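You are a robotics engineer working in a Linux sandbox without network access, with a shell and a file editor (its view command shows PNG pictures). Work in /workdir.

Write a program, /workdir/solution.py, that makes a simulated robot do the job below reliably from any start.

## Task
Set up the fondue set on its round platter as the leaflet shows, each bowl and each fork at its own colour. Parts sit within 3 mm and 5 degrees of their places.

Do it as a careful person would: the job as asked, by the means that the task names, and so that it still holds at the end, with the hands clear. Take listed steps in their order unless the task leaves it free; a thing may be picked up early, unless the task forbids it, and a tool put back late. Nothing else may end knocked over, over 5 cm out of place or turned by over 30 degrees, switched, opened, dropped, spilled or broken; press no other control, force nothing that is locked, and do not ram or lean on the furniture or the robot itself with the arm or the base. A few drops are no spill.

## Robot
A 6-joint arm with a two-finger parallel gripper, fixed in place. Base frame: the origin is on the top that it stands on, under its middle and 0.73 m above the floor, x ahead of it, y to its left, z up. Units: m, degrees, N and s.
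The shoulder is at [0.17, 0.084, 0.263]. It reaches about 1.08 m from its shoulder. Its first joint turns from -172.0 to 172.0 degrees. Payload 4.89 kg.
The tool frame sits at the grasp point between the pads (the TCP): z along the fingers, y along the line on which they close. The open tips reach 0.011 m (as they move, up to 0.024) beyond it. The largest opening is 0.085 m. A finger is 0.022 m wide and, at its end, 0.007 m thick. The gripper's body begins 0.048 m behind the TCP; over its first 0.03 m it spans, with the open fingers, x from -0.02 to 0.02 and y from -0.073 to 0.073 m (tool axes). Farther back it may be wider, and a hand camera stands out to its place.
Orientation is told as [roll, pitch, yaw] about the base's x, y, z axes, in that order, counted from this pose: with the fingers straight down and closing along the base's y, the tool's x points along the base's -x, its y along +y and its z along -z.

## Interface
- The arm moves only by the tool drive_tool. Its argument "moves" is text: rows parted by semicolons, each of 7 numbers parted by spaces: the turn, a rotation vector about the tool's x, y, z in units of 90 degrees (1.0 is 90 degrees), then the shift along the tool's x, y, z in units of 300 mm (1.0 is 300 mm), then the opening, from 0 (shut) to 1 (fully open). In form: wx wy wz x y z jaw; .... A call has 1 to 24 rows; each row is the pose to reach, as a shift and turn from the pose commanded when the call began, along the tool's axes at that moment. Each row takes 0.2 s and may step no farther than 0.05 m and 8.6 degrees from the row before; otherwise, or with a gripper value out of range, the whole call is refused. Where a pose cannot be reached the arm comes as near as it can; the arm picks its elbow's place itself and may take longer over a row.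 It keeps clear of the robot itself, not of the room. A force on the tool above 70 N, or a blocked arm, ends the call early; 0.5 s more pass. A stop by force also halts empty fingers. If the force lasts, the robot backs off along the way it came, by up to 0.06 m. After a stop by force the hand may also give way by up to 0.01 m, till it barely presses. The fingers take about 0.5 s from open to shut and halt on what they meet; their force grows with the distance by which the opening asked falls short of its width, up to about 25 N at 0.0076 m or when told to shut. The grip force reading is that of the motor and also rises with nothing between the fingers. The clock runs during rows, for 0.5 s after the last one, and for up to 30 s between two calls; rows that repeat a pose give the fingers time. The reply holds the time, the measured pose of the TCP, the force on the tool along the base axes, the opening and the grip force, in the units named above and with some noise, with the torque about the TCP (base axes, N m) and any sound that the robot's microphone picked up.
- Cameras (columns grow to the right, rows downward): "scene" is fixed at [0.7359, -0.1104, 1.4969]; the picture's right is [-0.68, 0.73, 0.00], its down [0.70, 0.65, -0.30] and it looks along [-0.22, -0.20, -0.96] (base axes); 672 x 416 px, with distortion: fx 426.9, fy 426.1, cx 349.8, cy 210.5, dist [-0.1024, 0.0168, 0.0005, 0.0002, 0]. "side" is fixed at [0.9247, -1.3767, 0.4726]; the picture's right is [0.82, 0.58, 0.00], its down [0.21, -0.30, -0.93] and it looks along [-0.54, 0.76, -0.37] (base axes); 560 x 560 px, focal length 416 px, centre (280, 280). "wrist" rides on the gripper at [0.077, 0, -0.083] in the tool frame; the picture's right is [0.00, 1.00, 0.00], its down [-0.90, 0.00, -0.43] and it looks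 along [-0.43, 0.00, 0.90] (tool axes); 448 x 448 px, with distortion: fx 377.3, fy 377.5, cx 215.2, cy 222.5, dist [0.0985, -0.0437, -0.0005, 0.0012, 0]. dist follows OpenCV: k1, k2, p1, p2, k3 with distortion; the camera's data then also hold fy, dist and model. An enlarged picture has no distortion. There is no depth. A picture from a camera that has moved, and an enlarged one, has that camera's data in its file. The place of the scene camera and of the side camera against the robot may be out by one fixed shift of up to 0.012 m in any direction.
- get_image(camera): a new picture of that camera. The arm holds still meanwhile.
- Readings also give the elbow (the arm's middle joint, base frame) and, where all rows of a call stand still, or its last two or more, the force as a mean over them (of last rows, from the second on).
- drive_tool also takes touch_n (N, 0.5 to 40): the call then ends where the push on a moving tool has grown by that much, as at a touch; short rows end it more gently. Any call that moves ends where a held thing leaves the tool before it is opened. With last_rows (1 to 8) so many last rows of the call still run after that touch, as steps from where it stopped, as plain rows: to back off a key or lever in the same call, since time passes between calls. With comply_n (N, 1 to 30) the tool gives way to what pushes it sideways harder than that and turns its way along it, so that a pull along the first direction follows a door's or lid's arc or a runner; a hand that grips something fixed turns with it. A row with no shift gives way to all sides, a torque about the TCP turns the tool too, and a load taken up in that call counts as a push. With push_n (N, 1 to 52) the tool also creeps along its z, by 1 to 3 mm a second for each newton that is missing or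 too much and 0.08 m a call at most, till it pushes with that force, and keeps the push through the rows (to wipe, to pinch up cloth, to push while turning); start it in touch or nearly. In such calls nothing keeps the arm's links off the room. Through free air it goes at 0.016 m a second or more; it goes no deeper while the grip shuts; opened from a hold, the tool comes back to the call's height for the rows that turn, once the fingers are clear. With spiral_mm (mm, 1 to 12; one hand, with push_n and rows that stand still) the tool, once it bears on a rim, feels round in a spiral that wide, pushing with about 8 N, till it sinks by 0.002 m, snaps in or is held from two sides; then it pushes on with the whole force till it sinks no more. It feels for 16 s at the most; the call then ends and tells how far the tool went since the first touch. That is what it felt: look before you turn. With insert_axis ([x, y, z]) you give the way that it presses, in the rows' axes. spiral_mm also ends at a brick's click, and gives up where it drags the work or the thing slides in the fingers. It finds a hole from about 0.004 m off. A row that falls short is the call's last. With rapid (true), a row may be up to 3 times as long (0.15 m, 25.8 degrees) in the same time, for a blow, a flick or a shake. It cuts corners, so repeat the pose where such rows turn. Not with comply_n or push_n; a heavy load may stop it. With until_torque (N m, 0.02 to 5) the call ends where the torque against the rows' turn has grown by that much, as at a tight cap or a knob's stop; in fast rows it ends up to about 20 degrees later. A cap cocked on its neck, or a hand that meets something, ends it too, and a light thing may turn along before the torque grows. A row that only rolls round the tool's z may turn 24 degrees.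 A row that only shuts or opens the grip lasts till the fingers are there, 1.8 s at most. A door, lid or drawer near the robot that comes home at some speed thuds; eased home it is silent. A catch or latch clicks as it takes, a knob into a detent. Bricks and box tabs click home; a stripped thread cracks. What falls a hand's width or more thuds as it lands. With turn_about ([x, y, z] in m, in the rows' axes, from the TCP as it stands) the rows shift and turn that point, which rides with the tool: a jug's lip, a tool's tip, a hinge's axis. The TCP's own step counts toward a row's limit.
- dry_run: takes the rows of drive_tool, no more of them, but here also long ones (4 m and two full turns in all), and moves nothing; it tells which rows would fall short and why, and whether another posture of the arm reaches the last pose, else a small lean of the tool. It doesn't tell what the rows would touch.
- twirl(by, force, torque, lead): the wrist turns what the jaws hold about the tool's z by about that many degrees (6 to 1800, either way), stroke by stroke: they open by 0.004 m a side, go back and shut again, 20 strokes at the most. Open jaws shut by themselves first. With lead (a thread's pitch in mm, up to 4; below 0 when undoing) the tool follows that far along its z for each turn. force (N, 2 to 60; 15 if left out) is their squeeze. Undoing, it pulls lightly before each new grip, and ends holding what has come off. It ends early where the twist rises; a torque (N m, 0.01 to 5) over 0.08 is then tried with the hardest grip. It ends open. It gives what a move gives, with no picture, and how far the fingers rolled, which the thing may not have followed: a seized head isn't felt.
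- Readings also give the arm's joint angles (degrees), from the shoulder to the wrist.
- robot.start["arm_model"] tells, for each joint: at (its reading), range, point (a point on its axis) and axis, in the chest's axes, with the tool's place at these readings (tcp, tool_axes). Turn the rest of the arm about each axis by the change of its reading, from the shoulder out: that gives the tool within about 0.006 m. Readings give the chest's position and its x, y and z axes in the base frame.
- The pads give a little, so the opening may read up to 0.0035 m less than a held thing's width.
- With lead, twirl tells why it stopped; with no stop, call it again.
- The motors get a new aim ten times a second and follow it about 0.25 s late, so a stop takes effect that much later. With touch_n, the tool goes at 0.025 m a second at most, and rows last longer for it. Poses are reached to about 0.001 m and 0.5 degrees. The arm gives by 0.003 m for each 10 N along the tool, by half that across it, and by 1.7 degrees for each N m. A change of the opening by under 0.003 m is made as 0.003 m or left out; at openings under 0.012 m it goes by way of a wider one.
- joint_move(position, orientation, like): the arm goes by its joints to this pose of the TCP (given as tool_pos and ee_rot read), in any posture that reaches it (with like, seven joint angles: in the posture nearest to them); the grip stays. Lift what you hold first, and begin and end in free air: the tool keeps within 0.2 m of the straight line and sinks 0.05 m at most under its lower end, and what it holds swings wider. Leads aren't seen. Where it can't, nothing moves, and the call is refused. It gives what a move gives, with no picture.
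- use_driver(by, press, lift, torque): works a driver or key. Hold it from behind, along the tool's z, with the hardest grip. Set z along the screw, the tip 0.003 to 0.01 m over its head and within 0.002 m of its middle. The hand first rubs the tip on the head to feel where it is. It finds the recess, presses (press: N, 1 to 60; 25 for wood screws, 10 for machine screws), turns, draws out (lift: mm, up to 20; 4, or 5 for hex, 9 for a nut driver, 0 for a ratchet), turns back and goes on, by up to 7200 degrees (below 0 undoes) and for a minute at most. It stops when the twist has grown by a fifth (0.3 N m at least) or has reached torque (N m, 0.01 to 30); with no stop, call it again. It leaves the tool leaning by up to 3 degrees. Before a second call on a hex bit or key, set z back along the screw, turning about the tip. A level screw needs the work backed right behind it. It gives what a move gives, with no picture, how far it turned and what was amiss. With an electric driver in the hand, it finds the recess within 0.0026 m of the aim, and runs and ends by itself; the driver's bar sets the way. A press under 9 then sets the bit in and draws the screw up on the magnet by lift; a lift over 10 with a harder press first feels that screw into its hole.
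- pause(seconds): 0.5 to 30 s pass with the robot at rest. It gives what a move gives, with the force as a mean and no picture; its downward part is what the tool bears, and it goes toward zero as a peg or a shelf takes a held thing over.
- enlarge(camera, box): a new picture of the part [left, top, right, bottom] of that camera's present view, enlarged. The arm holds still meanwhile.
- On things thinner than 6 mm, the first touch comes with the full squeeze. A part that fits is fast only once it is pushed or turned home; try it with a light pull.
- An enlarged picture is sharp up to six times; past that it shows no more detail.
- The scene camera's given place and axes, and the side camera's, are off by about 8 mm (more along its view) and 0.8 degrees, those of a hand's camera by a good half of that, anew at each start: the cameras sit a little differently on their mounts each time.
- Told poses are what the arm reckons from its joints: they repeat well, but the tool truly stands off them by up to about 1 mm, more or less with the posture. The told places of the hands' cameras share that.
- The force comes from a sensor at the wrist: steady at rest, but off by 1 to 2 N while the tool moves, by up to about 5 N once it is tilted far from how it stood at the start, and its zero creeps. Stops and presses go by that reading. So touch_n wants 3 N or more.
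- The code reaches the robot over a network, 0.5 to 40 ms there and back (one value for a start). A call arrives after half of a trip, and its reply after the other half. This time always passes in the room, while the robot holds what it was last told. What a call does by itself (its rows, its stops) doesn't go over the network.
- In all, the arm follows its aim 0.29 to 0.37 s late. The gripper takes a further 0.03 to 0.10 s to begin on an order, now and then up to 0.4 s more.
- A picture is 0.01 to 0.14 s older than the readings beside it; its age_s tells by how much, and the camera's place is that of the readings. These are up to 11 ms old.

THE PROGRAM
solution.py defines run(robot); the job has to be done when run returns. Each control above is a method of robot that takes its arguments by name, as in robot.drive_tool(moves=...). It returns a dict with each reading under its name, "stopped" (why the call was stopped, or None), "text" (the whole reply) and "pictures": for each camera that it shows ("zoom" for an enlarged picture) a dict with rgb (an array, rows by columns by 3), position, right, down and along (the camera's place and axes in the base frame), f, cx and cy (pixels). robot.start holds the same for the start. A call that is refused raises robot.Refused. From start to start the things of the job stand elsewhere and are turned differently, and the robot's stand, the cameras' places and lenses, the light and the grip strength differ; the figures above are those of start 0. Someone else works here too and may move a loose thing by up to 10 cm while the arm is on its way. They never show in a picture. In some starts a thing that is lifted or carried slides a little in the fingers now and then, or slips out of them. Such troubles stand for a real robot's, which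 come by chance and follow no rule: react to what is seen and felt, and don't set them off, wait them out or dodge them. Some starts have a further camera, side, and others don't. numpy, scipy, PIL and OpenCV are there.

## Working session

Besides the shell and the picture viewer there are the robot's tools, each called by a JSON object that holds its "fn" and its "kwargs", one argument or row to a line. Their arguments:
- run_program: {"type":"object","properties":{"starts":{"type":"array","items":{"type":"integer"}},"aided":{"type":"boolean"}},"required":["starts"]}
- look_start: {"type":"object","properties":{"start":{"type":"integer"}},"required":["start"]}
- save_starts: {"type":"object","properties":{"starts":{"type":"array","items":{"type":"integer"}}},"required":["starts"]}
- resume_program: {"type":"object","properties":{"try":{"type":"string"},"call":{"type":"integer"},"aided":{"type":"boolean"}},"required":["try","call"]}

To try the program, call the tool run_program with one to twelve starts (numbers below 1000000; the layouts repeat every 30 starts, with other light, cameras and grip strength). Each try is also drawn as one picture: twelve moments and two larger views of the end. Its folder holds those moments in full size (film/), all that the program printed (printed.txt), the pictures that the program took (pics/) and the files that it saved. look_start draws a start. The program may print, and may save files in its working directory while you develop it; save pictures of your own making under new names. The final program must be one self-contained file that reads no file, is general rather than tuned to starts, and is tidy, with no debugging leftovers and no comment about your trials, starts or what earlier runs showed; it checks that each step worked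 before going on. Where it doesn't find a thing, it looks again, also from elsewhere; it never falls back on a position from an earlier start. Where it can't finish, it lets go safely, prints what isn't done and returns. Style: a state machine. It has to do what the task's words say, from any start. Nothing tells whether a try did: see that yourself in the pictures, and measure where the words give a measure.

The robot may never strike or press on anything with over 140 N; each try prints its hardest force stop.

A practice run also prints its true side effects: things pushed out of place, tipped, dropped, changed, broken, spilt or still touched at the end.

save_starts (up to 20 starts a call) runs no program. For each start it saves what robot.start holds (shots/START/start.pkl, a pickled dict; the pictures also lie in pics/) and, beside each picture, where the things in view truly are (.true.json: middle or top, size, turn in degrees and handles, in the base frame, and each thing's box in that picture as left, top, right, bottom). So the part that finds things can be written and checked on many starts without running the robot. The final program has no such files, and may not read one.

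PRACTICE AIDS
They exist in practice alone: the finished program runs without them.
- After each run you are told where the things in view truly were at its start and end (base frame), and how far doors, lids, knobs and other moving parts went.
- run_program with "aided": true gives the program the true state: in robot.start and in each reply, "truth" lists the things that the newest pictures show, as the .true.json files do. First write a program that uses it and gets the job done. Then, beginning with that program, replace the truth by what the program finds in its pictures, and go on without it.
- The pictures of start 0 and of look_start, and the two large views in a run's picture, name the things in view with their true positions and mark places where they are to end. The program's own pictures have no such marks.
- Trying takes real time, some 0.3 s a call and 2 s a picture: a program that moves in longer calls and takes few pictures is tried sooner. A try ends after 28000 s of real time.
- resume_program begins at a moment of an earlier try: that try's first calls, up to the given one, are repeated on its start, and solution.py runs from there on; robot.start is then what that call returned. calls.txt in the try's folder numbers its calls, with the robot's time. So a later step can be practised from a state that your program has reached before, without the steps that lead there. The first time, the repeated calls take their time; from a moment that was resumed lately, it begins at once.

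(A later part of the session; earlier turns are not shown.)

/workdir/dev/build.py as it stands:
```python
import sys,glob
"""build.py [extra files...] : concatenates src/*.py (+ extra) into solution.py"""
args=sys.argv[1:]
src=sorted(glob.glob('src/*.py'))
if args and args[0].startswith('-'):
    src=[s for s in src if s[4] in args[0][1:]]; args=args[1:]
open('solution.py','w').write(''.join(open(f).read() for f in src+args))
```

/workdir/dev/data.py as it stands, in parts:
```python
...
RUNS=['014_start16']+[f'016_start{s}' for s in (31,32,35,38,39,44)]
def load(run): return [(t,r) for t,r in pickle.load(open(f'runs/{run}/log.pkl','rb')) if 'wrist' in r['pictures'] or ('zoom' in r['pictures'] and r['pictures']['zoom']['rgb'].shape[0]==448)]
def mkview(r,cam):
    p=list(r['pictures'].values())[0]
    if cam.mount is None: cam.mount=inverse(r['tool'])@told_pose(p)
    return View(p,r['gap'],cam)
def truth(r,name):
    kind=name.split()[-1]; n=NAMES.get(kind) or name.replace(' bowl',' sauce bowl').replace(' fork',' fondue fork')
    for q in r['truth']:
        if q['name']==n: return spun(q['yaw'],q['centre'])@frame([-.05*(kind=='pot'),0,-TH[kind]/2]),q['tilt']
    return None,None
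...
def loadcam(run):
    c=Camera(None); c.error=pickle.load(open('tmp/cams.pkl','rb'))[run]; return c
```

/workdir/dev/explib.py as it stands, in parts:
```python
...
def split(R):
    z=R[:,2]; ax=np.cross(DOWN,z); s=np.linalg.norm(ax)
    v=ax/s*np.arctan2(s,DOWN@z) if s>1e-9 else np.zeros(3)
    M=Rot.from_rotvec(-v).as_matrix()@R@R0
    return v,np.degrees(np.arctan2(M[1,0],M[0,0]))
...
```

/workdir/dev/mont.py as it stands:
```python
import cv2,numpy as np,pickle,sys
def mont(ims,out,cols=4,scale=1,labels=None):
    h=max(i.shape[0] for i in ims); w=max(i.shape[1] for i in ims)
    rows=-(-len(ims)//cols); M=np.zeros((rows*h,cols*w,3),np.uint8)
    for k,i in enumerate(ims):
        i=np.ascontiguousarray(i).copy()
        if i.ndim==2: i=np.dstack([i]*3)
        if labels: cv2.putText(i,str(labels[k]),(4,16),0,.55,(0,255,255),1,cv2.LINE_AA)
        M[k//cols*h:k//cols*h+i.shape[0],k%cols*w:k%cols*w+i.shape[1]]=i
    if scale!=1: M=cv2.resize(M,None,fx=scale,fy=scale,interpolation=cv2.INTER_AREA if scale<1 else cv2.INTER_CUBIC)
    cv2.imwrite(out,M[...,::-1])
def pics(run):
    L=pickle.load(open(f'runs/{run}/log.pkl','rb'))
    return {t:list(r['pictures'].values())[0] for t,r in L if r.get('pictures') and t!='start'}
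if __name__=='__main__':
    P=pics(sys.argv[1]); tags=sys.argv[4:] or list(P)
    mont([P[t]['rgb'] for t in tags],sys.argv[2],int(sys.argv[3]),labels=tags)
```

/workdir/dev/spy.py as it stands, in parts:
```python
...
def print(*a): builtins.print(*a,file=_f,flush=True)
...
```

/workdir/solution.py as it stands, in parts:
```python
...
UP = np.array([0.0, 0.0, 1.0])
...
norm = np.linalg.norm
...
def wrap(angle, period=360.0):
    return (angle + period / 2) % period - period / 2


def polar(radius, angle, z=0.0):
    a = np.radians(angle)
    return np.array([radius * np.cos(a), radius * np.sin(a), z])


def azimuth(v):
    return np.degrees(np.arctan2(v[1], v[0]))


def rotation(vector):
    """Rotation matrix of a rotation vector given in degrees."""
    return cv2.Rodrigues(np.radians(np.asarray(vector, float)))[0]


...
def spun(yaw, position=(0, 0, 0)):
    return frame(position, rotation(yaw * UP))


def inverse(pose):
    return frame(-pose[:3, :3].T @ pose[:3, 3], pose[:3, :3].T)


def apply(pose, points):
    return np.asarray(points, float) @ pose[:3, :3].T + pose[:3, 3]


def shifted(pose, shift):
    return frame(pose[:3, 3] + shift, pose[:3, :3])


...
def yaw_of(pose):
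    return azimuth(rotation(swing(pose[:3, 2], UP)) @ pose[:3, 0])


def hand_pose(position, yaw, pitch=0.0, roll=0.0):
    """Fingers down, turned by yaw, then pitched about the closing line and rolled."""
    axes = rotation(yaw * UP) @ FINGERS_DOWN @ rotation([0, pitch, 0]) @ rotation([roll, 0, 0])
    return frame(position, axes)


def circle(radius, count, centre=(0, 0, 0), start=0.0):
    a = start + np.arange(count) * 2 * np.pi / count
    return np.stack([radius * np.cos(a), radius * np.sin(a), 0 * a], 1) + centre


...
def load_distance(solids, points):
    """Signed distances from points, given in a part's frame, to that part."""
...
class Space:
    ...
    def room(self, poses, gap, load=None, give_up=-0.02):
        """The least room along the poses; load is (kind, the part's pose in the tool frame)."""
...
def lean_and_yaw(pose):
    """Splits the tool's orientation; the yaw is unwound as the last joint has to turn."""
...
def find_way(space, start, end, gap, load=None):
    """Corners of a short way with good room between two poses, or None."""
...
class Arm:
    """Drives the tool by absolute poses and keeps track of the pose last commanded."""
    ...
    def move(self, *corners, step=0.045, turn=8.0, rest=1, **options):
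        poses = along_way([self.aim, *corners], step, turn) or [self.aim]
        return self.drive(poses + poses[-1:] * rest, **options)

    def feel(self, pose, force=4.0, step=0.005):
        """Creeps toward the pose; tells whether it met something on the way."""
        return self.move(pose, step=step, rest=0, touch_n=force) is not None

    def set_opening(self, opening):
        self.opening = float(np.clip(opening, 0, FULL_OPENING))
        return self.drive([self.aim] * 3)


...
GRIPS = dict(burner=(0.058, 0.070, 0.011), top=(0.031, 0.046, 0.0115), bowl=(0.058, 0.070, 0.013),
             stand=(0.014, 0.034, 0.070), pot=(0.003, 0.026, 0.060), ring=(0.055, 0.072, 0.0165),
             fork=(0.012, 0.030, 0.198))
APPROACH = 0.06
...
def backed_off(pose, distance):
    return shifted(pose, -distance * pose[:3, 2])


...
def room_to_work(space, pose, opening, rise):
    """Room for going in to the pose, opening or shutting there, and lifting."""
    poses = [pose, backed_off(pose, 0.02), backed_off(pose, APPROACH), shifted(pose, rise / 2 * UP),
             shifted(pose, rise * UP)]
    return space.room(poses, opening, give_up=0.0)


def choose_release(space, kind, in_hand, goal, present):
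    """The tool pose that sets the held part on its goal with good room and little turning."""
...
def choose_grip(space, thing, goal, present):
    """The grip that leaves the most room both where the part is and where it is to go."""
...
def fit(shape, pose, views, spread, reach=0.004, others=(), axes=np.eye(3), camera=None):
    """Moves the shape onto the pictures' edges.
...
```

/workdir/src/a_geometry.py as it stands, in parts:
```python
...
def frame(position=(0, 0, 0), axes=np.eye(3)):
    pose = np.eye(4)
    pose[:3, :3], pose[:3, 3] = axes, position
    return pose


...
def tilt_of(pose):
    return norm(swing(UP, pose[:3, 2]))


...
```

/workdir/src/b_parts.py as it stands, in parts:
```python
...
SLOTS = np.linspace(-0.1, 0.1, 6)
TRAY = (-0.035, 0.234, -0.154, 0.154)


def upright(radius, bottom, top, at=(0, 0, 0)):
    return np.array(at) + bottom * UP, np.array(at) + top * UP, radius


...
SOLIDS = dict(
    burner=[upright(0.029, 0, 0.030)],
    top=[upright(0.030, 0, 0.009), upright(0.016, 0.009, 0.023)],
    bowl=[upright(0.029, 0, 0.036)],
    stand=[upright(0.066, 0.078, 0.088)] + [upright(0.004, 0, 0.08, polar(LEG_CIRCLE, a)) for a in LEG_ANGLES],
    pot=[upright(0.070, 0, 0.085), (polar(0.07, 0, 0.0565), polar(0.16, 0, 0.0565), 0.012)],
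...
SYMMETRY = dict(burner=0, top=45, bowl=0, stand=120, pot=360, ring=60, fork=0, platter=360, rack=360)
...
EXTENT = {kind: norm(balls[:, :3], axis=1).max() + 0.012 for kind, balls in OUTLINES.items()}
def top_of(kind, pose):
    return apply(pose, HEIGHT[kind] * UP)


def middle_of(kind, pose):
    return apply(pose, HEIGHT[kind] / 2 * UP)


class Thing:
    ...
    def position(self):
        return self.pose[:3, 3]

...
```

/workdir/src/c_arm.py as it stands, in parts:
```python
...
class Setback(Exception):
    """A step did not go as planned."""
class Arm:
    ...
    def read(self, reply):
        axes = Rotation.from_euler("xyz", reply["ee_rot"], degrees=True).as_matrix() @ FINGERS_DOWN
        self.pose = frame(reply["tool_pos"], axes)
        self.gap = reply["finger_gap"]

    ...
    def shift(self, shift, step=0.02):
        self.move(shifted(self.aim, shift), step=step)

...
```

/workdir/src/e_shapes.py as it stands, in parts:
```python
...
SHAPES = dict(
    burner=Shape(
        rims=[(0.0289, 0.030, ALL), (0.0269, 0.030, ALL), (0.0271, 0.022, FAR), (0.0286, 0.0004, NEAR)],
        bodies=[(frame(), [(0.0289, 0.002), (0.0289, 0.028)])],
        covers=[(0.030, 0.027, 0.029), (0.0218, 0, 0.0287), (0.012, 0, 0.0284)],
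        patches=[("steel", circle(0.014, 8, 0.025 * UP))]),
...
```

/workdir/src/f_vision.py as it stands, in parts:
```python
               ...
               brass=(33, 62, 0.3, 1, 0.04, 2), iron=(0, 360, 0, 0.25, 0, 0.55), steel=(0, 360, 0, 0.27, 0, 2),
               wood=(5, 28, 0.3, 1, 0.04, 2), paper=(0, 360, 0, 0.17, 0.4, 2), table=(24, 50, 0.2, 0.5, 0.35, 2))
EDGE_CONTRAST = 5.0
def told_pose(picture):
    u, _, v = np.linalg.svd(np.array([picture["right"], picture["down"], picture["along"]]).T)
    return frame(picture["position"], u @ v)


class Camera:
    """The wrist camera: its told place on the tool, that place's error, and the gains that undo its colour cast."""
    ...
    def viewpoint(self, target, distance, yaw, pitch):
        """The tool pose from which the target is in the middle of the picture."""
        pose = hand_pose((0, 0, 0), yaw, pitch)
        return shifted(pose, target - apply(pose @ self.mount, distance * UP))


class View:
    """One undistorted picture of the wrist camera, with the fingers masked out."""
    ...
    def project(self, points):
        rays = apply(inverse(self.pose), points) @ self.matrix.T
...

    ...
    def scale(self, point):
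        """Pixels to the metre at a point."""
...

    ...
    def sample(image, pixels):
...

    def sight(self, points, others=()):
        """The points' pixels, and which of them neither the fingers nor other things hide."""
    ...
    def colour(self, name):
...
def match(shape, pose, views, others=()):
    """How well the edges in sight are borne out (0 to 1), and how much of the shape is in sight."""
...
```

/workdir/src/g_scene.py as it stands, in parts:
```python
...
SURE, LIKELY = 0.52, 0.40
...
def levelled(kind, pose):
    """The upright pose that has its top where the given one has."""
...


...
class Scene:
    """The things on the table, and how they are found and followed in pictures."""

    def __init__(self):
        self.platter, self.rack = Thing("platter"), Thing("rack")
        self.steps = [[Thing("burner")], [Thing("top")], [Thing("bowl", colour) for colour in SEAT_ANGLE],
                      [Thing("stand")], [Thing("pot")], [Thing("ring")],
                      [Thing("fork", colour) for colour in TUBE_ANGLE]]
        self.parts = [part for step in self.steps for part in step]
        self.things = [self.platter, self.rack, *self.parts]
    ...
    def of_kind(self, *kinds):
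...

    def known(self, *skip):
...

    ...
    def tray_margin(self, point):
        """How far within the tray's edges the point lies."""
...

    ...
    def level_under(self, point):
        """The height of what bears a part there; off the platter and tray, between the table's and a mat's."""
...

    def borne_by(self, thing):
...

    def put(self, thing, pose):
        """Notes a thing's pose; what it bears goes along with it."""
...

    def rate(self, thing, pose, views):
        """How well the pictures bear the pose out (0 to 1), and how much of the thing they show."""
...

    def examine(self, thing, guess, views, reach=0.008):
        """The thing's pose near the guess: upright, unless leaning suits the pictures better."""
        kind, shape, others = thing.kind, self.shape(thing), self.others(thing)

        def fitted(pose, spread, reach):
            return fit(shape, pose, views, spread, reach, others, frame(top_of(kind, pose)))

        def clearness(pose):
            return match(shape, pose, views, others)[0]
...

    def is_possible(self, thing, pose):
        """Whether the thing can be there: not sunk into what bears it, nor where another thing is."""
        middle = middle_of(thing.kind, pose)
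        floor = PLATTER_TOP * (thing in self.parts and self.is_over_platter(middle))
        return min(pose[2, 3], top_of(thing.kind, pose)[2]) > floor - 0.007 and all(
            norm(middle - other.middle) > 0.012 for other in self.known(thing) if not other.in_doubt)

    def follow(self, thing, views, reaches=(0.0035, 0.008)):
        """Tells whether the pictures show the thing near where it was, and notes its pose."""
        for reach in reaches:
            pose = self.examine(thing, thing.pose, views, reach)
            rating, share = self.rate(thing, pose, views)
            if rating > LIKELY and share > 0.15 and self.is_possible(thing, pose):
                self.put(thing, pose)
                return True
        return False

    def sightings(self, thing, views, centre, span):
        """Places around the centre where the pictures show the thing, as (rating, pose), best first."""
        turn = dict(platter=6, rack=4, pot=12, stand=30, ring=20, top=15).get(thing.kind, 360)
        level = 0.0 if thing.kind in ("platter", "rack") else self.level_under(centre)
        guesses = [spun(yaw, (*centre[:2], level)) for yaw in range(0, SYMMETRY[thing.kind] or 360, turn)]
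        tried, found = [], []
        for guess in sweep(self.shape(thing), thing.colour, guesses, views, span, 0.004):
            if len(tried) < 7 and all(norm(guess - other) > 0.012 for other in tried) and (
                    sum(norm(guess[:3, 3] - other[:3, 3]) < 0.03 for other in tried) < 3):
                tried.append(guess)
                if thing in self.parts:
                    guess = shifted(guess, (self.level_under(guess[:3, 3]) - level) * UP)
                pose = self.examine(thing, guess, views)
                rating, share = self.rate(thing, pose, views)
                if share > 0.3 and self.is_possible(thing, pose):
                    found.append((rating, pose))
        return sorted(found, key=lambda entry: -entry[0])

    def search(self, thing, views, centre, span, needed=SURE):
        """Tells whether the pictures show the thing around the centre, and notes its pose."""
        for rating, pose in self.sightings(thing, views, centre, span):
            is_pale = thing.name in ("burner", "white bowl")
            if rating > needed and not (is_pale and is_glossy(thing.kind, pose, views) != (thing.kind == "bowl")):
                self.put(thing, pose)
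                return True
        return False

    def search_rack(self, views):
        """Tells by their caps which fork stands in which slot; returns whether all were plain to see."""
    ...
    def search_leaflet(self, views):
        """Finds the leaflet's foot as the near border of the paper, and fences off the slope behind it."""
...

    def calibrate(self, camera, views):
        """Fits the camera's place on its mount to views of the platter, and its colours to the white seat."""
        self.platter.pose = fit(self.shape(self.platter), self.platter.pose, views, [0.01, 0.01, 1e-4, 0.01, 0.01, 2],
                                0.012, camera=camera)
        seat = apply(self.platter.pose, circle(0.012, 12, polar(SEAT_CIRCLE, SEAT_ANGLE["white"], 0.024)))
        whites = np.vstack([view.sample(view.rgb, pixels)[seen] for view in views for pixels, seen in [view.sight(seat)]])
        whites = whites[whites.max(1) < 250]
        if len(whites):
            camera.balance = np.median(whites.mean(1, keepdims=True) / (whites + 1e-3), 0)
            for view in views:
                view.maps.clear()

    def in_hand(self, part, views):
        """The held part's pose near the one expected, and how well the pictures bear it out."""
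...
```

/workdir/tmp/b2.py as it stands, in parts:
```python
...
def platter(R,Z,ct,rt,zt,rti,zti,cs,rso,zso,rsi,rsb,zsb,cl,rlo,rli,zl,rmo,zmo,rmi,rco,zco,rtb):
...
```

```bash
cd /workdir; cat > tmp/s4.py <<'E'
exec(open('dev/data.py').read())
rows=[]
for run in RUNS:
    L=load(run); cam=loadcam(run); prev=None
    for tag,r in L:
        n,*name,what=tag.split('_')
        if what not in('hover','at','done') or 'fork' in name[0]: continue
        v=mkview(r,cam); kind=name[0].split()[-1]; T,tilt=truth(r,name[0])
        if T is None or tilt>35 or kind not in('bowl','burner','top'): continue
        sh=SHAPES[kind]
        for V in [[v]]+([[prev,v]] if what=='at' else []):
            F=lambda p,s,re:fit(sh,p,V,s,re,(),frame(top_of(kind,p)))
            up=F(T,[.0035,.0035,.004,.1,.1,5],.0035); le=F(F(up,[.004,.004,.004,8,8,3],.005),[.004,.004,.004,8,8,3],.0025)
            a,b=match(sh,up,V)[0],match(sh,le,V)[0]
            if tilt>1 or (tilt_of(le)>3 and b>a+.01): print(run,tag,len(V),'true',tilt,'fit %.1f up %.2f gain %.3f'%(tilt_of(le),a,b-a),'dz',((middle_of(kind,le)-middle_of(kind,T))*1000).round(1))
        prev=v
E
python3 tmp/s4.py
```

```text
014_start16 56_burner_hover 1 true 0 fit 6.2 up 0.88 gain 0.018 dz [-1.1  0.7  2.4]
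016_start31 47_burner_hover 1 true 0 fit 11.8 up 0.81 gain 0.053 dz [ 2.4 -2.7 -1. ]
016_start31 61_burner_done 1 true 0 fit 11.7 up 0.78 gain 0.021 dz [ 1.3 -0.   2.3]
016_start31 130_red bowl_hover 1 true 0 fit 4.3 up 0.79 gain 0.011 dz [ 0.8 -0.3  0.3]
016_start31 151_green bowl_at 1 true 0 fit 3.1 up 0.62 gain 0.011 dz [ 0.6 -1.6  0.7]
016_start32 64_burner_hover 1 true 0 fit 8.1 up 0.82 gain 0.030 dz [ 1.2 -0.5  1.4]
016_start32 78_burner_done 1 true 0 fit 8.1 up 0.88 gain 0.020 dz [-1.4 -1.8  1.8]
016_start35 77_burner_done 1 true 22 fit 16.3 up 0.48 gain 0.118 dz [-2.3  4.6 -3.9]
016_start35 129_blue bowl_done 1 true 13 fit 12.1 up 0.72 gain 0.068 dz [-0.6  1.1 -0.6]
016_start38 150_red bowl_at 2 true 0 fit 3.1 up 0.76 gain 0.015 dz [ 0.7 -1.1  0.5]
016_start38 167_green bowl_at 2 true 0 fit 5.8 up 0.71 gain 0.020 dz [ 0.3 -1.4  0.4]
016_start39 63_burner_hover 1 true 0 fit 16.7 up 0.81 gain 0.020 dz [ 2.5 -1.4 -0.2]
016_start44 77_burner_done 1 true 0 fit 20.5 up 0.77 gain 0.086 dz [ 0.3 -1.1  5.4]
016_start44 112_yellow bowl_done 1 true 0 fit 3.1 up 0.75 gain 0.043 dz [-1.1 -0.2  0.1]
```

```bash
cd /workdir; python3 - <<'E'
def sub(f,a,b):
    s=open(f).read(); assert s.count(a)==1,(f,a,s.count(a)); open(f,'w').write(s.replace(a,b))
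g='src/g_scene.py'
s=open(g).read(); a=s.index('    def examine('); b=s.index('    def is_possible')
s=s[:a]+'''    def examine(self, thing, guess, views, reach, any_yaw=False):
        """The thing's pose near the guess: upright, unless leaning clearly suits the pictures better."""
        kind, shape, others = thing.kind, self.shape(thing), self.others(thing)

        def fitted(pose, spread, reach):
            return fit(shape, pose, views, spread, reach, others, frame(top_of(kind, pose)))

        def clearness(pose):
            return match(shape, pose, views, others)[0]

        def evidence(pose):
            clear, share = match(shape, pose, views, others)
            return (clear - 0.35) * share

        def with_best_yaw(pose, spread):
            if not any_yaw or not SYMMETRY[kind]:
                return pose
            return fitted(max((pose @ spun(yaw) for yaw in range(0, SYMMETRY[kind], 3)), key=evidence), spread, 0.0025)

        if kind in ("platter", "rack"):
            flat = spun(yaw_of(guess), guess[:3, 3] * [1, 1, 0])
            return fitted(flat, [reach / 2, reach / 2, 3e-4, 0.02, 0.02, 300 * reach], reach)
        if kind == "fork":
            slot = guess @ frame(0.05 * UP)
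            leaning = [slot @ frame(axes=rotation([a, b, 0])) @ frame(-0.05 * UP)
                       for a, b in itertools.product(np.arange(-4, 4.1, 1), repeat=2)]
            pose = max(leaning, key=lambda pose: self.rate(thing, pose, views)[0])
            return fit(shape, pose, views, [0.001, 0.001, 0.001, 2, 2, 0.01], 0.0025, others, slot)
        is_near = max(view.scale(guess[:3, 3]) for view in views) > 1300
        depth = 0.004 if is_near or kind in LARGE else 0.001
        level, lean = [reach, reach, depth, 0.1, 0.1, 3], [0.004, 0.004, depth, 8, 8, 3]
        pose = with_best_yaw(fitted(levelled(kind, guess), level, reach), level)
        if self.tray_margin(pose[:3, 3]) > 0.03 and clearness(pose) > 0.55:
            return pose
        leaning = fitted(fitted(guess if tilt_of(guess) > 2 else pose, lean, 0.005), lean, 0.0025)
        if tilt_of(leaning) > 2:
            leaning = with_best_yaw(leaning, lean)
        gain = 0.025 if kind in LARGE or (is_near and kind != "burner") else 0.09
        return leaning if tilt_of(leaning) > 2 and clearness(leaning) > clearness(pose) + gain else pose

'''+s[b:]
open(g,'w').write(s)
sub(g,"pose = self.examine(thing, guess, views)\n","pose = self.examine(thing, guess, views, 0.008, any_yaw=True)\n")
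sub(g,"if share > 0.3 and self.is_possible(thing, pose):\n                    found","if share > (0.8 if thing.kind == \"pot\" else 0.3) and self.is_possible(thing, pose):\n                    found")
sub(g,"if rating > LIKELY and share > 0.15 and self.is_possible(thing, pose):","if rating > LIKELY and self.shows(thing, share) and self.is_possible(thing, pose):")
sub(g,"    def follow(self","""    def shows(self, thing, share):
        return share > (0.06 if thing is self.platter else 0.2)

    def is_in_sight(self, thing, views):
        return self.shows(thing, 0.8 * self.rate(thing, thing.pose, views)[1])

    def follow(self""")
sub(g,"    def calibrate(","""    def free_spots(self, part, views):
        \"\"\"Places on the bare table around the platter that are out of the tray's way, the nearest first.\"\"\"
        space, spots = self.space(part), []
        for distance, bearing in itertools.product((0.2, 0.23, 0.26, 0.3), range(0, 360, 6)):
            spot = self.platter.position + polar(distance, bearing)
            if abs(apply(inverse(self.rack.pose), spot)[1]) < TRAY[3] + EXTENT[part.kind] or (
                    load_distance(SOLIDS[part.kind], space.points - spot) - space.radii).min() < 0.022:
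                continue
            around = np.vstack([circle(EXTENT[part.kind], 24, spot), spot])
            bare = [view.sample(view.colour("table"), pixels).mean() / 255
                    for view in views for pixels, seen in [view.sight(around)] if seen.all()]
            if bare and np.median(bare) > 0.9:
                spots.append(spot)
        return [spun(yaw_of(part.pose), spot) for spot in sorted(spots, key=lambda spot: norm(spot - part.position))]

    def calibrate(""")
sub('src/b_parts.py',"def upright(","LARGE = (\"stand\", \"pot\", \"ring\")\n\n\ndef upright(")
sub('src/b_parts.py',"TRAY = (-0.035, 0.234, -0.154, 0.154)\n\n\n","TRAY = (-0.035, 0.234, -0.154, 0.154)\n")
sub('src/f_vision.py',"table=(24, 50, 0.2, 0.5, 0.35, 2)","table=(20, 52, 0.17, 0.55, 0.22, 2)")
E
cat > src/h_task.py <<'E'


# ------------------------------------------------------------------ moving among the things and looking at them

class Worker:
    """The arm and its camera, with what they know of the table and of the part in the hand."""

    def __init__(self, robot):
        self.robot, self.arm, self.scene = robot, Arm(robot), Scene()
        self.camera = Camera(inverse(self.arm.pose) @ told_pose(robot.start["pictures"]["wrist"]))
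        self.part = None
        self.in_hand = None
        self.held_gap = 0.0

    def picture(self):
        return View(self.robot.get_image(camera="wrist")["pictures"]["wrist"], self.arm.gap, self.camera)

    def close_up(self, view, point):
        middle = np.clip(view.project(point), 40, np.array(view.rgb.shape[1::-1]) - 40).astype(int)
        box = [int(value) for value in (*(middle - 40), *(middle + 40))]
        return View(self.robot.enlarge(camera="wrist", box=box)["pictures"]["zoom"], self.arm.gap, self.camera)

    def way_to(self, pose):
        if self.in_hand is None:
            return find_way(self.scene.space(), self.arm.aim, pose, self.arm.gap)
        return find_way(self.scene.space(self.part), self.arm.aim, pose, self.arm.gap, (self.part.kind, self.in_hand))

    def travel(self, pose):
        way = self.way_to(pose)
        if way is None:
            raise Setback("there is no free way")
        self.arm.move(*way)

    def look(self, target, distance, yaw, pitch=25):
        """A picture of the target, from as near the wished viewpoint as there is room."""
        def cost(change):
            return abs(change[0]) / 40 + abs(change[1]) / 20 + abs(change[2] - 1) / 0.15

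        space = self.scene.space()
        changes = sorted(itertools.product(range(-180, 180, 20), range(-45, 31, 15), (1, 0.85, 1.15, 0.7)), key=cost)
        poses = (self.camera.viewpoint(target, distance * factor, yaw + turn, pitch + lean)
                 for turn, lean, factor in changes)
        for pose in itertools.islice((pose for pose in poses if space.room([pose], self.arm.gap) > 0.016), 4):
            way = self.way_to(pose)
            if way is not None:
                self.arm.move(*way)
                return self.picture()
        raise Setback("there is no place to look from")

    def confirm(self, thing, views):
        if not self.scene.follow(thing, views):
            thing.in_doubt = True
            raise Setback(f"the {thing.name} is not where it was seen")

    def is_holding(self):
        return self.in_hand is not None and abs(self.arm.gap - self.held_gap) < 0.004

    def check_hold(self):
        """Measures how the part sits in the fingers now; returns the pictures taken for it."""
        if not self.is_holding():
            raise Setback(f"the {self.part.name} has left the fingers")
        views = [self.picture()]
        self.part.pose = views[0].tool @ self.in_hand
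        if self.part.kind == "fork":
            views.append(self.close_up(views[0], apply(self.part.pose, 0.012 * UP)))
        pose, rating = self.scene.in_hand(self.part, views)
        if rating < 0.3:
            raise Setback(f"the {self.part.name} does not show in the fingers as expected")
        self.part.pose, self.in_hand = pose, inverse(views[0].tool) @ pose
        return views

    def withdraw(self):
        """Draws the hand back from whatever it is at."""
        self.arm.shift(0.012 * UP, step=0.006)
        space = self.scene.space(self.part)
        ends = [backed_off(self.arm.aim, 0.06), shifted(self.arm.aim, 0.06 * UP), self.arm.aim]
        self.arm.move(max(ends, key=lambda pose: min(space.room([pose], self.arm.gap), 0.01)), step=0.02)


# ------------------------------------------------------------------ the job

# The shoulder swings through the place of the forks. Their rack has to be drawn at least so far
# ahead for the arm to work at the platter, and for it to reach out to the large parts.
RACK_CLEAR_OF_PLATTER, RACK_CLEAR_OF_LARGE = 0.295, 0.38
HOOK_LEAN = 65.0
MOST_TRIES, MOST_SETBACKS = 7, 40

State = enum.Enum("State", "FIND_RACK FIND_PLATTER CALIBRATE SURVEY CHOOSE PULL_RACK APPROACH GRASP LIFT CARRY "
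                           "LOWER INSERT RELEASE CHECK RECOVER RETURN_RACK FINISH DONE")


class Job(Worker):
    """The state machine: each state is the method of its name and returns the next state."""

    def __init__(self, robot):
        super().__init__(robot)
        self.rack_views, self.platter_views = [], []
        self.grip = self.turn = self.spot = self.origin = None
        self.pulled = 0.0
        self.setbacks = 0
        self.inspected = self.given_up = False

    def run(self):
        state = State.FIND_RACK
        while state is not State.DONE:
            state = self.step(state)

    def step(self, state):
        try:
            return getattr(self, state.name.lower())()
        except (Setback, self.robot.Refused) as setback:
            print(f"{state.name}: {setback}")
            self.setbacks += 1
            self.given_up |= self.setbacks > MOST_SETBACKS
            return State.RECOVER if self.setbacks <= MOST_SETBACKS + 4 else State.FINISH

    def give_up(self, reason):
        print(f"Giving up: {reason}")
        self.given_up = True
        return State.RETURN_RACK

    @property
    def tray(self):
        return apply(self.scene.rack.pose, (0.13, 0, 0))

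    @property
    def goal(self):
        return self.scene.goal(self.part) if self.spot is None else self.spot

    def setting_pose(self):
        """The tool pose that puts the part, as last seen in the fingers, on its goal."""
        return self.goal @ spun(self.turn) @ inverse(self.part.pose) @ self.arm.aim

    def errors(self, part):
        """How far the part is from its place: sideways, in height, in lean and in turn."""
        goal = self.scene.goal(part)
        offset = part.middle - middle_of(part.kind, goal)
        turn = wrap(yaw_of(part.pose) - yaw_of(goal), SYMMETRY[part.kind]) if part.kind in ("stand", "pot") else 0.0
        return np.array([norm(offset[:2]), abs(offset[2]), tilt_of(part.pose), abs(turn)])

    def sits_well(self, part, leeway):
        """Whether the part is in its place; leeway goes from 0 (strict) to 1 (only just)."""
        if part.kind == "fork":
            strict, loose = [0.005, 0.005, 2.0, 1], [0.008, 0.005, 4.5, 1]
        else:
            strict, loose = [0.002, 0.0022, 3.0, 1.5], [0.003, 0.003, 4.5, 3.0]
        return (self.errors(part) < np.add(strict, min(leeway, 1) * np.subtract(loose, strict))).all()

    # -------------------------------------------------------------- getting to know the table

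    def find_rack(self):
        scene = self.scene
        self.arm.shift(max(0.35 - self.arm.aim[2, 3], 0) * UP, step=0.04)
        for target in np.array([(0.36, -0.12, 0), (0.36, 0.15, 0), (0.55, -0.1, 0), (0.42, -0.25, 0), (0.2, 0.35, 0)]):
            views = [self.look(target, 0.6, 0)]
            if scene.search(scene.rack, views, target, 0.3, LIKELY):
                scene.search_rack(views)
                views += [self.look(self.tray, 0.5, -40), self.look(self.tray, 0.47, 10)]
                if scene.follow(scene.rack, views[1:], (0.012,)) or scene.follow(scene.rack, views[2:], (0.012,)):
                    self.rack_views = views
                    return State.FIND_PLATTER
        scene.rack.pose = None
        return self.give_up("the forks' rack was not found")

    def find_platter(self):
        for bearing, yaw in ((-95, -70), (-95, -20), (-60, -40), (95, 60), (0, 0), (-115, -70)):
            target = self.tray + polar(0.33, bearing)
            self.platter_views = [self.look(target, 0.6, yaw, 5)]
            if self.scene.search(self.scene.platter, self.platter_views, target, 0.3):
                return State.CALIBRATE
        return self.give_up("the platter was not found")

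    def calibrate(self):
        scene, views = self.scene, self.platter_views
        for distance, yaw, pitch in ((0.45, -90, 0), (0.35, -150, -10), (0.33, -30, 25), (0.3, 10, 45), (0.5, 180, -5)):
            views.append(self.look(scene.platter.position + 0.05 * UP, distance, yaw, pitch))
        scene.calibrate(self.camera, views)
        if min(scene.rate(scene.platter, scene.platter.pose, [view])[0] for view in views[1:]) < SURE:
            self.camera.error, scene.platter.pose = np.zeros(6), None
            raise Setback("the pictures of the platter do not agree")
        if not scene.search_leaflet(views):
            views += [self.look(scene.platter.position + polar(0.15, bearing), 0.55, bearing, 0) for bearing in (180, -130)]
            scene.search_leaflet(views)
        for view in self.rack_views:
            view.maps.clear()
        scene.follow(scene.rack, self.rack_views, (0.012,))
        scene.search_rack(self.rack_views)
        self.search_parts(self.rack_views[1:], self.tray, 0.25)
        return State.SURVEY

    def search_parts(self, views, centre, span):
        """Looks in the pictures for everything that is in doubt, the plainly coloured things first."""
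        scene = self.scene
        for thing in sorted(scene.things, key=lambda thing: thing.name in ("burner", "white bowl")):
            if not thing.in_doubt:
                continue
            if thing.pose is None:
                thing.looks += 1
                scene.search(thing, views, centre, span)
            elif scene.is_in_sight(thing, views) and scene.follow(thing, views, (0.005, 0.012)):
                thing.placed &= self.bears_a_part(thing) or self.sits_well(thing, 1)
            elif thing.looks and norm((thing.position - centre)[:2]) < span + 0.1 * thing.looks:
                thing.placed &= not scene.search(thing, views, centre, span)

    def bears_a_part(self, thing):
        above = dict(burner="top", top="stand", stand="pot", pot="ring").get(thing.kind)
        return thing not in self.scene.parts or any(part.placed for part in self.scene.of_kind(above))

    def survey(self):
        """Looks for the first thing in doubt: where it was, then farther around, then all over the table."""
        scene = self.scene
        thing = next((thing for thing in scene.things if thing.in_doubt), None)
        if thing is None:
            return State.CHOOSE
        middle = scene.platter.position
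        beyond = azimuth(middle - self.tray)
        places = [(place, 0.5, 0.27) for place in (
            self.tray, *(middle + polar(0.35, beyond + turn) for turn in (10, 45, -25)), middle,
            middle + polar(0.25, beyond + 100), self.tray, middle + polar(0.45, beyond + 10))]
        if thing.pose is not None:
            last = self.tray if thing is scene.rack else thing.position * [1, 1, 0]
            size = 0.45 if thing.kind in ("platter", "rack", "pot", "fork") else 0.33
            places = [(last + thing.middle[2] * UP, size, 0.13), (last, 0.45, 0.2)] + places
        if thing.placed and thing.looks >= 2:
            thing.in_doubt = False
            return State.SURVEY
        if thing.looks >= len(places):
            return self.give_up(f"the {thing.name} was not found")
        target, distance, span = places[thing.looks]
        yaw = azimuth(target) + (-10, 50, -70)[thing.looks % 3]
        thing.looks += thing.pose is not None
        self.search_parts([self.look(target, distance, yaw + turn, 15) for turn in (-30, 30)], target, span)
        return State.SURVEY

    def doubt(self, point, distance):
        for thing in self.scene.known():
            is_held = thing is self.part and self.in_hand is not None
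            if norm((thing.position - point)[:2]) < distance and not is_held and not (
                    thing.kind == "fork" and thing is not self.part and not thing.placed) and not (
                    thing.placed and self.bears_a_part(thing)):
                thing.in_doubt = True

    # -------------------------------------------------------------- deciding what comes next

    def choose(self):
        scene = self.scene
        self.part = self.spot = None
        due = next((step for step in scene.steps if not all(part.placed for part in step)), None)
        if due is None:
            if self.inspected:
                return State.RETURN_RACK
            self.inspected = True
            self.doubt(scene.platter.position, 0.15)
            return State.SURVEY
        if self.pull_needed() > 0.008:
            strays = self.strays()
            if not strays:
                return State.PULL_RACK
            self.part = min(strays, key=lambda part: (part.tries, -part.position[0]))
        else:
            self.part = min((part for part in due if not part.placed), key=lambda part: (part.tries, -part.position[0]))
        if self.part.tries >= MOST_TRIES:
            return self.give_up(f"the {self.part.name} could not be set in its place")
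        self.part.tries += 1
        if self.pull_needed() > 0.008:
            self.choose_spot()
        return State.APPROACH

    def pull_needed(self):
        is_late = all(part.placed for part in self.scene.of_kind("burner", "top", "bowl"))
        return (RACK_CLEAR_OF_LARGE if is_late else RACK_CLEAR_OF_PLATTER) - self.scene.rack.position[0]

    def strays(self):
        """The parts that the tray would shove along rather than carry."""
        back, found = inverse(self.scene.rack.pose), []
        for part in self.scene.known(self.scene.platter, *self.scene.borne_by(self.scene.rack), self.scene.rack):
            x, y, _ = apply(back, part.position)
            radius = SOLIDS[part.kind][0][2]
            if not part.placed and 0 < x < TRAY[1] + self.pull_needed() + radius + 0.01 and abs(y) < TRAY[3] + radius:
                found.append(part)
        return found

    def choose_spot(self):
        space = self.scene.space(self.part)
        for spot in self.scene.free_spots(self.part, self.platter_views)[:30]:
            if choose_grip(space, self.part, spot, self.arm.aim) is not None:
                self.spot = spot
                return
        raise Setback(f"there is no free spot for the {self.part.name}")

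    # -------------------------------------------------------------- making room for the shoulder

    def at_rack(self, ahead, height):
        return self.scene.rack.pose @ hand_pose((ahead, 0, height), 0, HOOK_LEAN)

    def pull_rack(self):
        """Hooks the finger tips over the rack, between the forks, and draws it ahead with its tray."""
        arm, rack = self.arm, self.scene.rack
        self.travel(self.at_rack(0.10, 0.14))
        arm.set_opening(0.052)
        self.confirm(rack, [self.picture()])
        arm.move(self.at_rack(0.05, 0.094), rest=0)
        if arm.feel(self.at_rack(-0.014, 0.094), 6, 0.005):
            raise Setback("the fingers met something above the rack")
        if not arm.feel(self.at_rack(-0.014, 0.07)) or abs(arm.aim[2, 3] - 0.081) > 0.006:
            raise Setback("the fingers did not come down on the rack")
        distance, ahead = self.pull_needed() + 0.003, rack.pose[:3, 0]
        arm.shift((distance + 0.008) * ahead, step=0.004)
        self.pulled += distance
        self.scene.put(rack, shifted(rack.pose, distance * ahead))
        arm.shift(0.012 * UP, step=0.01)
        arm.shift(0.09 * ahead + 0.02 * UP)
        self.doubt(self.tray, 0.22)
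        return State.SURVEY

    def return_rack(self):
        """Pushes the rack and its tray back to where they stood."""
        arm, rack = self.arm, self.scene.rack
        self.part = None
        if self.pulled < 0.015:
            return State.FINISH
        views = [self.look(self.tray, 0.4, 0)]
        if not (self.scene.follow(rack, views) or self.scene.search(rack, views, rack.position, 0.15, LIKELY)):
            raise Setback("the rack does not show")
        before, back = rack.position.copy(), -rack.pose[:3, 0]
        self.travel(self.at_rack(0.09, 0.10))
        arm.set_opening(0.07)
        arm.move(self.at_rack(0.055, 0.05), step=0.02, rest=0)
        arm.feel(self.at_rack(0.02, 0.05))
        start = arm.aim[:3, 3]
        arm.feel(shifted(arm.aim, (self.pulled + 0.002) * back), 20, 0.005)
        self.scene.put(rack, shifted(rack.pose, arm.aim[:3, 3] - start))
        arm.shift(-0.05 * back + 0.03 * UP)
        self.scene.follow(rack, [self.look(self.tray, 0.4, 0)], (0.012,))
        self.pulled -= (rack.position - before) @ back
        if self.pulled > 0.03:
            raise Setback("the rack did not go all the way back")
        return State.FINISH

    # -------------------------------------------------------------- setting one part

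    def approach(self):
        part, scene = self.part, self.scene
        opening = GRIPS[part.kind][1]
        if part.kind in LARGE:
            self.confirm(part, [self.look(part.middle, 0.36, azimuth(part.position) + turn, 10) for turn in (-40, 20)])
        for _ in range(3):
            self.grip = choose_grip(scene.space(part), part, self.goal, self.arm.aim)
            if self.grip is None:
                raise Setback(f"there is no room to take hold of the {part.name}")
            planned = part.pose @ self.grip
            self.travel(backed_off(planned, APPROACH))
            self.arm.set_opening(opening)
            views = [self.picture()]
            self.confirm(part, views)
            pose = part.pose @ self.grip
            if norm(pose[:3, 3] - planned[:3, 3]) < 0.008 and room_to_work(scene.space(part), pose, opening, 0.07) > -0.001:
                return State.GRASP
        raise Setback(f"the {part.name} keeps showing somewhere else")

    def grasp(self):
        part, arm = self.part, self.arm
        pose = part.pose @ self.grip
        arm.move(backed_off(pose, 0.04), step=0.02, rest=0)
        if arm.feel(pose, 5, 0.005):
            raise Setback(f"the fingers met something on their way to the {part.name}")
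        view = self.picture()
        if part.kind != "fork":
            self.confirm(part, [view])
        if norm((part.pose @ self.grip - pose)[:3, 3]) > 0.004:
            raise Setback(f"the {part.name} is not between the fingers")
        arm.set_opening(0)
        if abs(arm.gap - GRIPS[part.kind][0]) > 0.005 or arm.gap < 0.002:
            raise Setback(f"the fingers did not shut on the {part.name} as they should")
        self.origin, self.held_gap = part.pose, arm.gap
        self.in_hand, part.placed = inverse(view.tool) @ part.pose, False
        return State.LIFT

    def lift(self):
        self.arm.shift((0.075 if self.part.kind == "fork" else 0.045) * UP, step=0.015)
        self.check_hold()
        return State.CARRY

    def sees_platter(self, views):
        """Follows the platter; under the ring it is hidden, and the pot tells whether it has stayed."""
        scene = self.scene
        if scene.is_in_sight(scene.platter, views):
            return scene.follow(scene.platter, views, (0.0025, 0.008))
        return self.part.kind == "ring" and scene.follow(scene.of_kind("pot")[0], views, (0.0025,))

    def carry(self):
        part, scene = self.part, self.scene
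        self.turn = choose_release(scene.space(part), part.kind, self.in_hand, self.goal, self.arm.aim)[1]
        if self.turn is None:
            raise Setback(f"there is no room to let go of the {part.name}")
        self.check_hold()
        for height in (0.08, 0.16, 0.24):
            self.travel(shifted(self.setting_pose(), height * UP))
            views = self.check_hold()
            if self.spot is not None or self.sees_platter(views):
                return State.INSERT if part.kind == "fork" and self.spot is None else State.LOWER
            if scene.search(scene.platter, views[:1], scene.platter.position, 0.13) if height > 0.1 else False:
                return State.CARRY
        raise Setback("the platter does not show")

    def line_up(self, height):
        """Brings the held part to the height over its goal; tells whether the goal has stayed where it was."""
        scene = self.scene
        for _ in range(4):
            self.arm.move(shifted(self.setting_pose(), height * UP), step=0.02)
            views = self.check_hold()
            if self.spot is None and scene.is_in_sight(scene.platter, views) and not self.sees_platter(views):
                return False
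            if norm(shifted(self.setting_pose(), height * UP)[:3, 3] - self.arm.aim[:3, 3]) < 0.003:
                break
        return True

    def lower(self):
        arm, part, scene = self.arm, self.part, self.scene
        for allowed in (0.003, 0.007, 0.007):
            if not self.line_up(0.016):
                arm.shift(0.06 * UP)
                return State.CARRY
            target = self.setting_pose()
            arm.move(shifted(target, 0.013 * UP), rest=1)
            touched = arm.feel(shifted(target, -0.012 * UP))
            views = self.check_hold()
            if self.spot is not None and touched:
                return State.RELEASE
            stayed = not scene.is_in_sight(scene.platter, views) or self.sees_platter(views)
            sideways, high = self.errors(part)[:2]
            if touched and stayed and sideways < 0.004 and high < allowed:
                return State.RELEASE
            arm.shift(0.016 * UP, step=0.008)
            self.check_hold()
        raise Setback(f"the {part.name} does not go down into its place")

    def insert(self):
        """Feeds the fork into its tube and stands it against the wall, where it stays upright."""
        arm = self.arm
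        for _ in range(4):
            if not self.line_up(0.067):
                arm.shift(0.04 * UP)
                return State.CARRY
            target, flat_side = self.setting_pose(), (self.goal @ spun(self.turn))[:3, 1]
            arm.move(shifted(target, 0.066 * UP), rest=1)
            if not arm.feel(shifted(target, 0.004 * UP)) or arm.aim[2, 3] < target[2, 3] + 0.008:
                arm.shift(0.0042 * flat_side, step=0.002)
                if arm.feel(shifted(arm.aim, -0.012 * UP), step=0.0015):
                    self.part.pose = self.goal @ spun(self.turn)
                    return State.RELEASE
            arm.shift((target[2, 3] + 0.067 - arm.aim[2, 3]) * UP, step=0.01)
            self.check_hold()
        raise Setback(f"the {self.part.name} does not go into its tube")

    def release(self):
        self.arm.set_opening(GRIPS[self.part.kind][1])
        self.in_hand = None
        self.arm.move(backed_off(self.arm.aim, APPROACH), step=0.02)
        return State.CHECK

    def check(self):
        part, scene = self.part, self.scene
        if part.kind in LARGE:
            views = [self.look(part.middle, 0.3, azimuth(part.position) + turn, 10) for turn in (20, -50)]
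        else:
            views = [self.picture()]
        if self.spot is None:
            part.pose = self.goal @ spun(self.turn)
            self.confirm(scene.platter, views)
        self.confirm(part, views)
        if self.spot is None:
            part.placed = self.sits_well(part, (part.tries - 1) / 3)
        else:
            part.tries -= not self.given_up and part not in self.strays()
        return State.RETURN_RACK if self.given_up else State.CHOOSE

    # -------------------------------------------------------------- after a setback, and at the end

    def recover(self):
        """Gets the hand clear, then goes on with what it still holds or looks at the things again."""
        arm, part, scene = self.arm, self.part, self.scene
        arm.move()
        if self.is_holding():
            part.tries += 1
            if part.tries < MOST_TRIES + 2 and self.setbacks < MOST_SETBACKS + 2:
                self.spot = self.origin if part.tries >= MOST_TRIES or self.given_up else self.spot
                arm.shift(0.03 * UP, step=0.01)
                return State.CARRY
            arm.feel(shifted(arm.aim, -arm.aim[2, 3] * UP))
        if self.in_hand is not None:
            below = middle_of(part.kind, arm.pose @ self.in_hand) * [1, 1, 0]
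            part.pose = spun(yaw_of(arm.pose @ self.in_hand), below + scene.level_under(below) * UP)
            self.in_hand = None
        if part:
            part.in_doubt = True
            arm.set_opening(GRIPS[part.kind][1])
        self.withdraw()
        if scene.rack.pose is None or not self.rack_views:
            return State.FINISH if self.given_up else State.FIND_RACK
        if scene.platter.pose is None or len(self.platter_views) < 6:
            return State.FINISH if self.given_up else State.FIND_PLATTER
        self.doubt(arm.aim[:3, 3], 0.2)
        return State.RETURN_RACK if self.given_up else State.SURVEY

    def finish(self):
        try:
            if self.in_hand is not None:
                self.arm.feel(shifted(self.arm.aim, -self.arm.aim[2, 3] * UP))
                self.arm.set_opening(GRIPS[self.part.kind][1])
            self.withdraw()
        except (Setback, self.robot.Refused) as setback:
            print(f"The hand could not be drawn back: {setback}")
        undone = [f"the {part.name} is not in its place" for part in self.scene.parts if not part.placed]
        if self.pulled > 0.03:
            undone.append("the forks' rack is not back where it stood")
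        print("Not done: " + "; ".join(undone) if undone else "The fondue set is set up.")
        return State.DONE


def run(robot):
    Job(robot).run()
E
cat > dev/trace.py <<'E'


# ---- development tracing (not part of the final program)
import pickle,time,builtins,traceback
_f=open('trace.txt','w')
def print(*a): builtins.print(*a,file=_f,flush=True)
np.set_printoptions(suppress=True,linewidth=200)
NAMES={'burner':'spirit burner','top':'burner top','stand':'iron pot stand','pot':'fondue pot','ring':'splash ring','platter':'fondue platter'}
TH=dict(burner=.03,top=.023,bowl=.036,stand=.088,pot=.085,ring=.028,fork=.23,platter=.082)
def tname(t): return NAMES.get(t.kind) or (f'{t.colour} sauce bowl' if t.kind=='bowl' else f'{t.colour} fondue fork')
class Spy:
    def __init__(s,r): s.r=r; s.start=r.start; s.Refused=r.Refused; s.log=[]; s.truth={}; s.tag=''; s.n=0; s.job=None; s.t=0; s.states=[]
    def __getattr__(s,n):
        def f(**k):
            rep=getattr(s.r,n)(**k); s.n+=1; s.t=rep.get('time_s',s.t)
            for t in rep.get('truth',[]): s.truth[t['name']]=t
            if rep.get('pictures'): s.log.append((f'{s.n}_{s.tag}',dict(rep,tool=s.job.arm.pose,gap=s.job.arm.gap)))
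            if rep['stopped'] and 'as much as was asked' not in rep['stopped']: print('   STOP',s.n,rep['stopped'][:100],rep.get('force'),rep.get('tool_pos'),rep.get('finger_gap'))
            for k in rep:
                if 'heard' in k or 'leant' in k or 'out of reach' in k: print('   NOTE',s.n,k,str(rep[k])[:100])
            return rep
        return f
def terr(r,t):
    q=r.truth.get(tname(t))
    if q is None or t.pose is None: return ''
    sym=SYMMETRY[t.kind]
    return f"[vs truth {((apply(t.pose,[.05*(t.kind=='pot'),0,TH[t.kind]/2])-q['centre'])*1000).round(1)} y{wrap(yaw_of(t.pose)-q['yaw'],sym) if sym else 0:.1f} t{q['tilt']}]"
def snapshot(job):
    d={k:v for k,v in job.__dict__.items() if k not in('robot','arm')}
    d=dict(d,rack_views=[0]*len(job.rack_views),platter_views=[0]*len(job.platter_views),aim=job.arm.aim,opening=job.arm.opening)
    return pickle.dumps(d)
def run(robot):
    r=Spy(robot); job=r.job=Job(r); step=job.step
    def traced(state):
        r.tag=(job.part.name+'_' if job.part else '')+state.name; n0=r.n; c0=time.process_time(); r.states.append((r.n,state.name,snapshot(job)))
        nxt=step(state); p=job.part; s=''
        if p is not None and p.pose is not None and state.name not in('SURVEY',):
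            s=f"{p.name} {(p.position*1000).round(1)} t{tilt_of(p.pose):.1f} gap {job.arm.gap*1000:.1f} {terr(r,p)}"
            if state.name in('LOWER','CHECK') and job.spot is None: s+=f" err {(job.errors(p)*[1000,1000,1,1]).round(1)} placed {p.placed}"
            if state.name in('APPROACH','CARRY'): l,y=lean_and_yaw(job.arm.aim); s+=f" lean {l[:2].round()} yaw {y:.0f}"
        if state.name in('SURVEY','CALIBRATE'): s='doubt: '+', '.join(t.name for t in job.scene.things if t.in_doubt)
        if state.name=='CALIBRATE': s+=f" cam {(job.camera.error[:3]*1000).round(1)} {np.degrees(job.camera.error[3:]).round(2)} leaflet {len(job.scene.leaflet)} {terr(r,job.scene.platter)}"
        if 'RACK' in state.name and job.scene.rack.pose is not None: s=f"rack {(job.scene.rack.position*1000).round()} yaw {yaw_of(job.scene.rack.pose):.1f} pulled {job.pulled:.3f}"
        print(f"{n0:4d} {state.name:9s} cpu{time.process_time()-c0:4.1f} {s}")
        return nxt
    job.step=traced
    try: job.run()
    except Exception: print(traceback.format_exc()); builtins.print(traceback.format_exc()[-600:])
    finally:
        pickle.dump(r.log,open('log.pkl','wb')); pickle.dump(r.states,open('states.pkl','wb'))
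        builtins.print('undone:',[p.name for p in job.scene.parts if not p.placed],'setbacks',job.setbacks,'calls',r.n,'t',r.t)
E
python3 dev/build.py dev/trace.py; python3 -c "
import py_compile;py_compile.compile('solution.py',doraise=True)"; python3 -m pyflakes solution.py 2>&1 | head
```

```text
python3.13: No module named pyflakes
```

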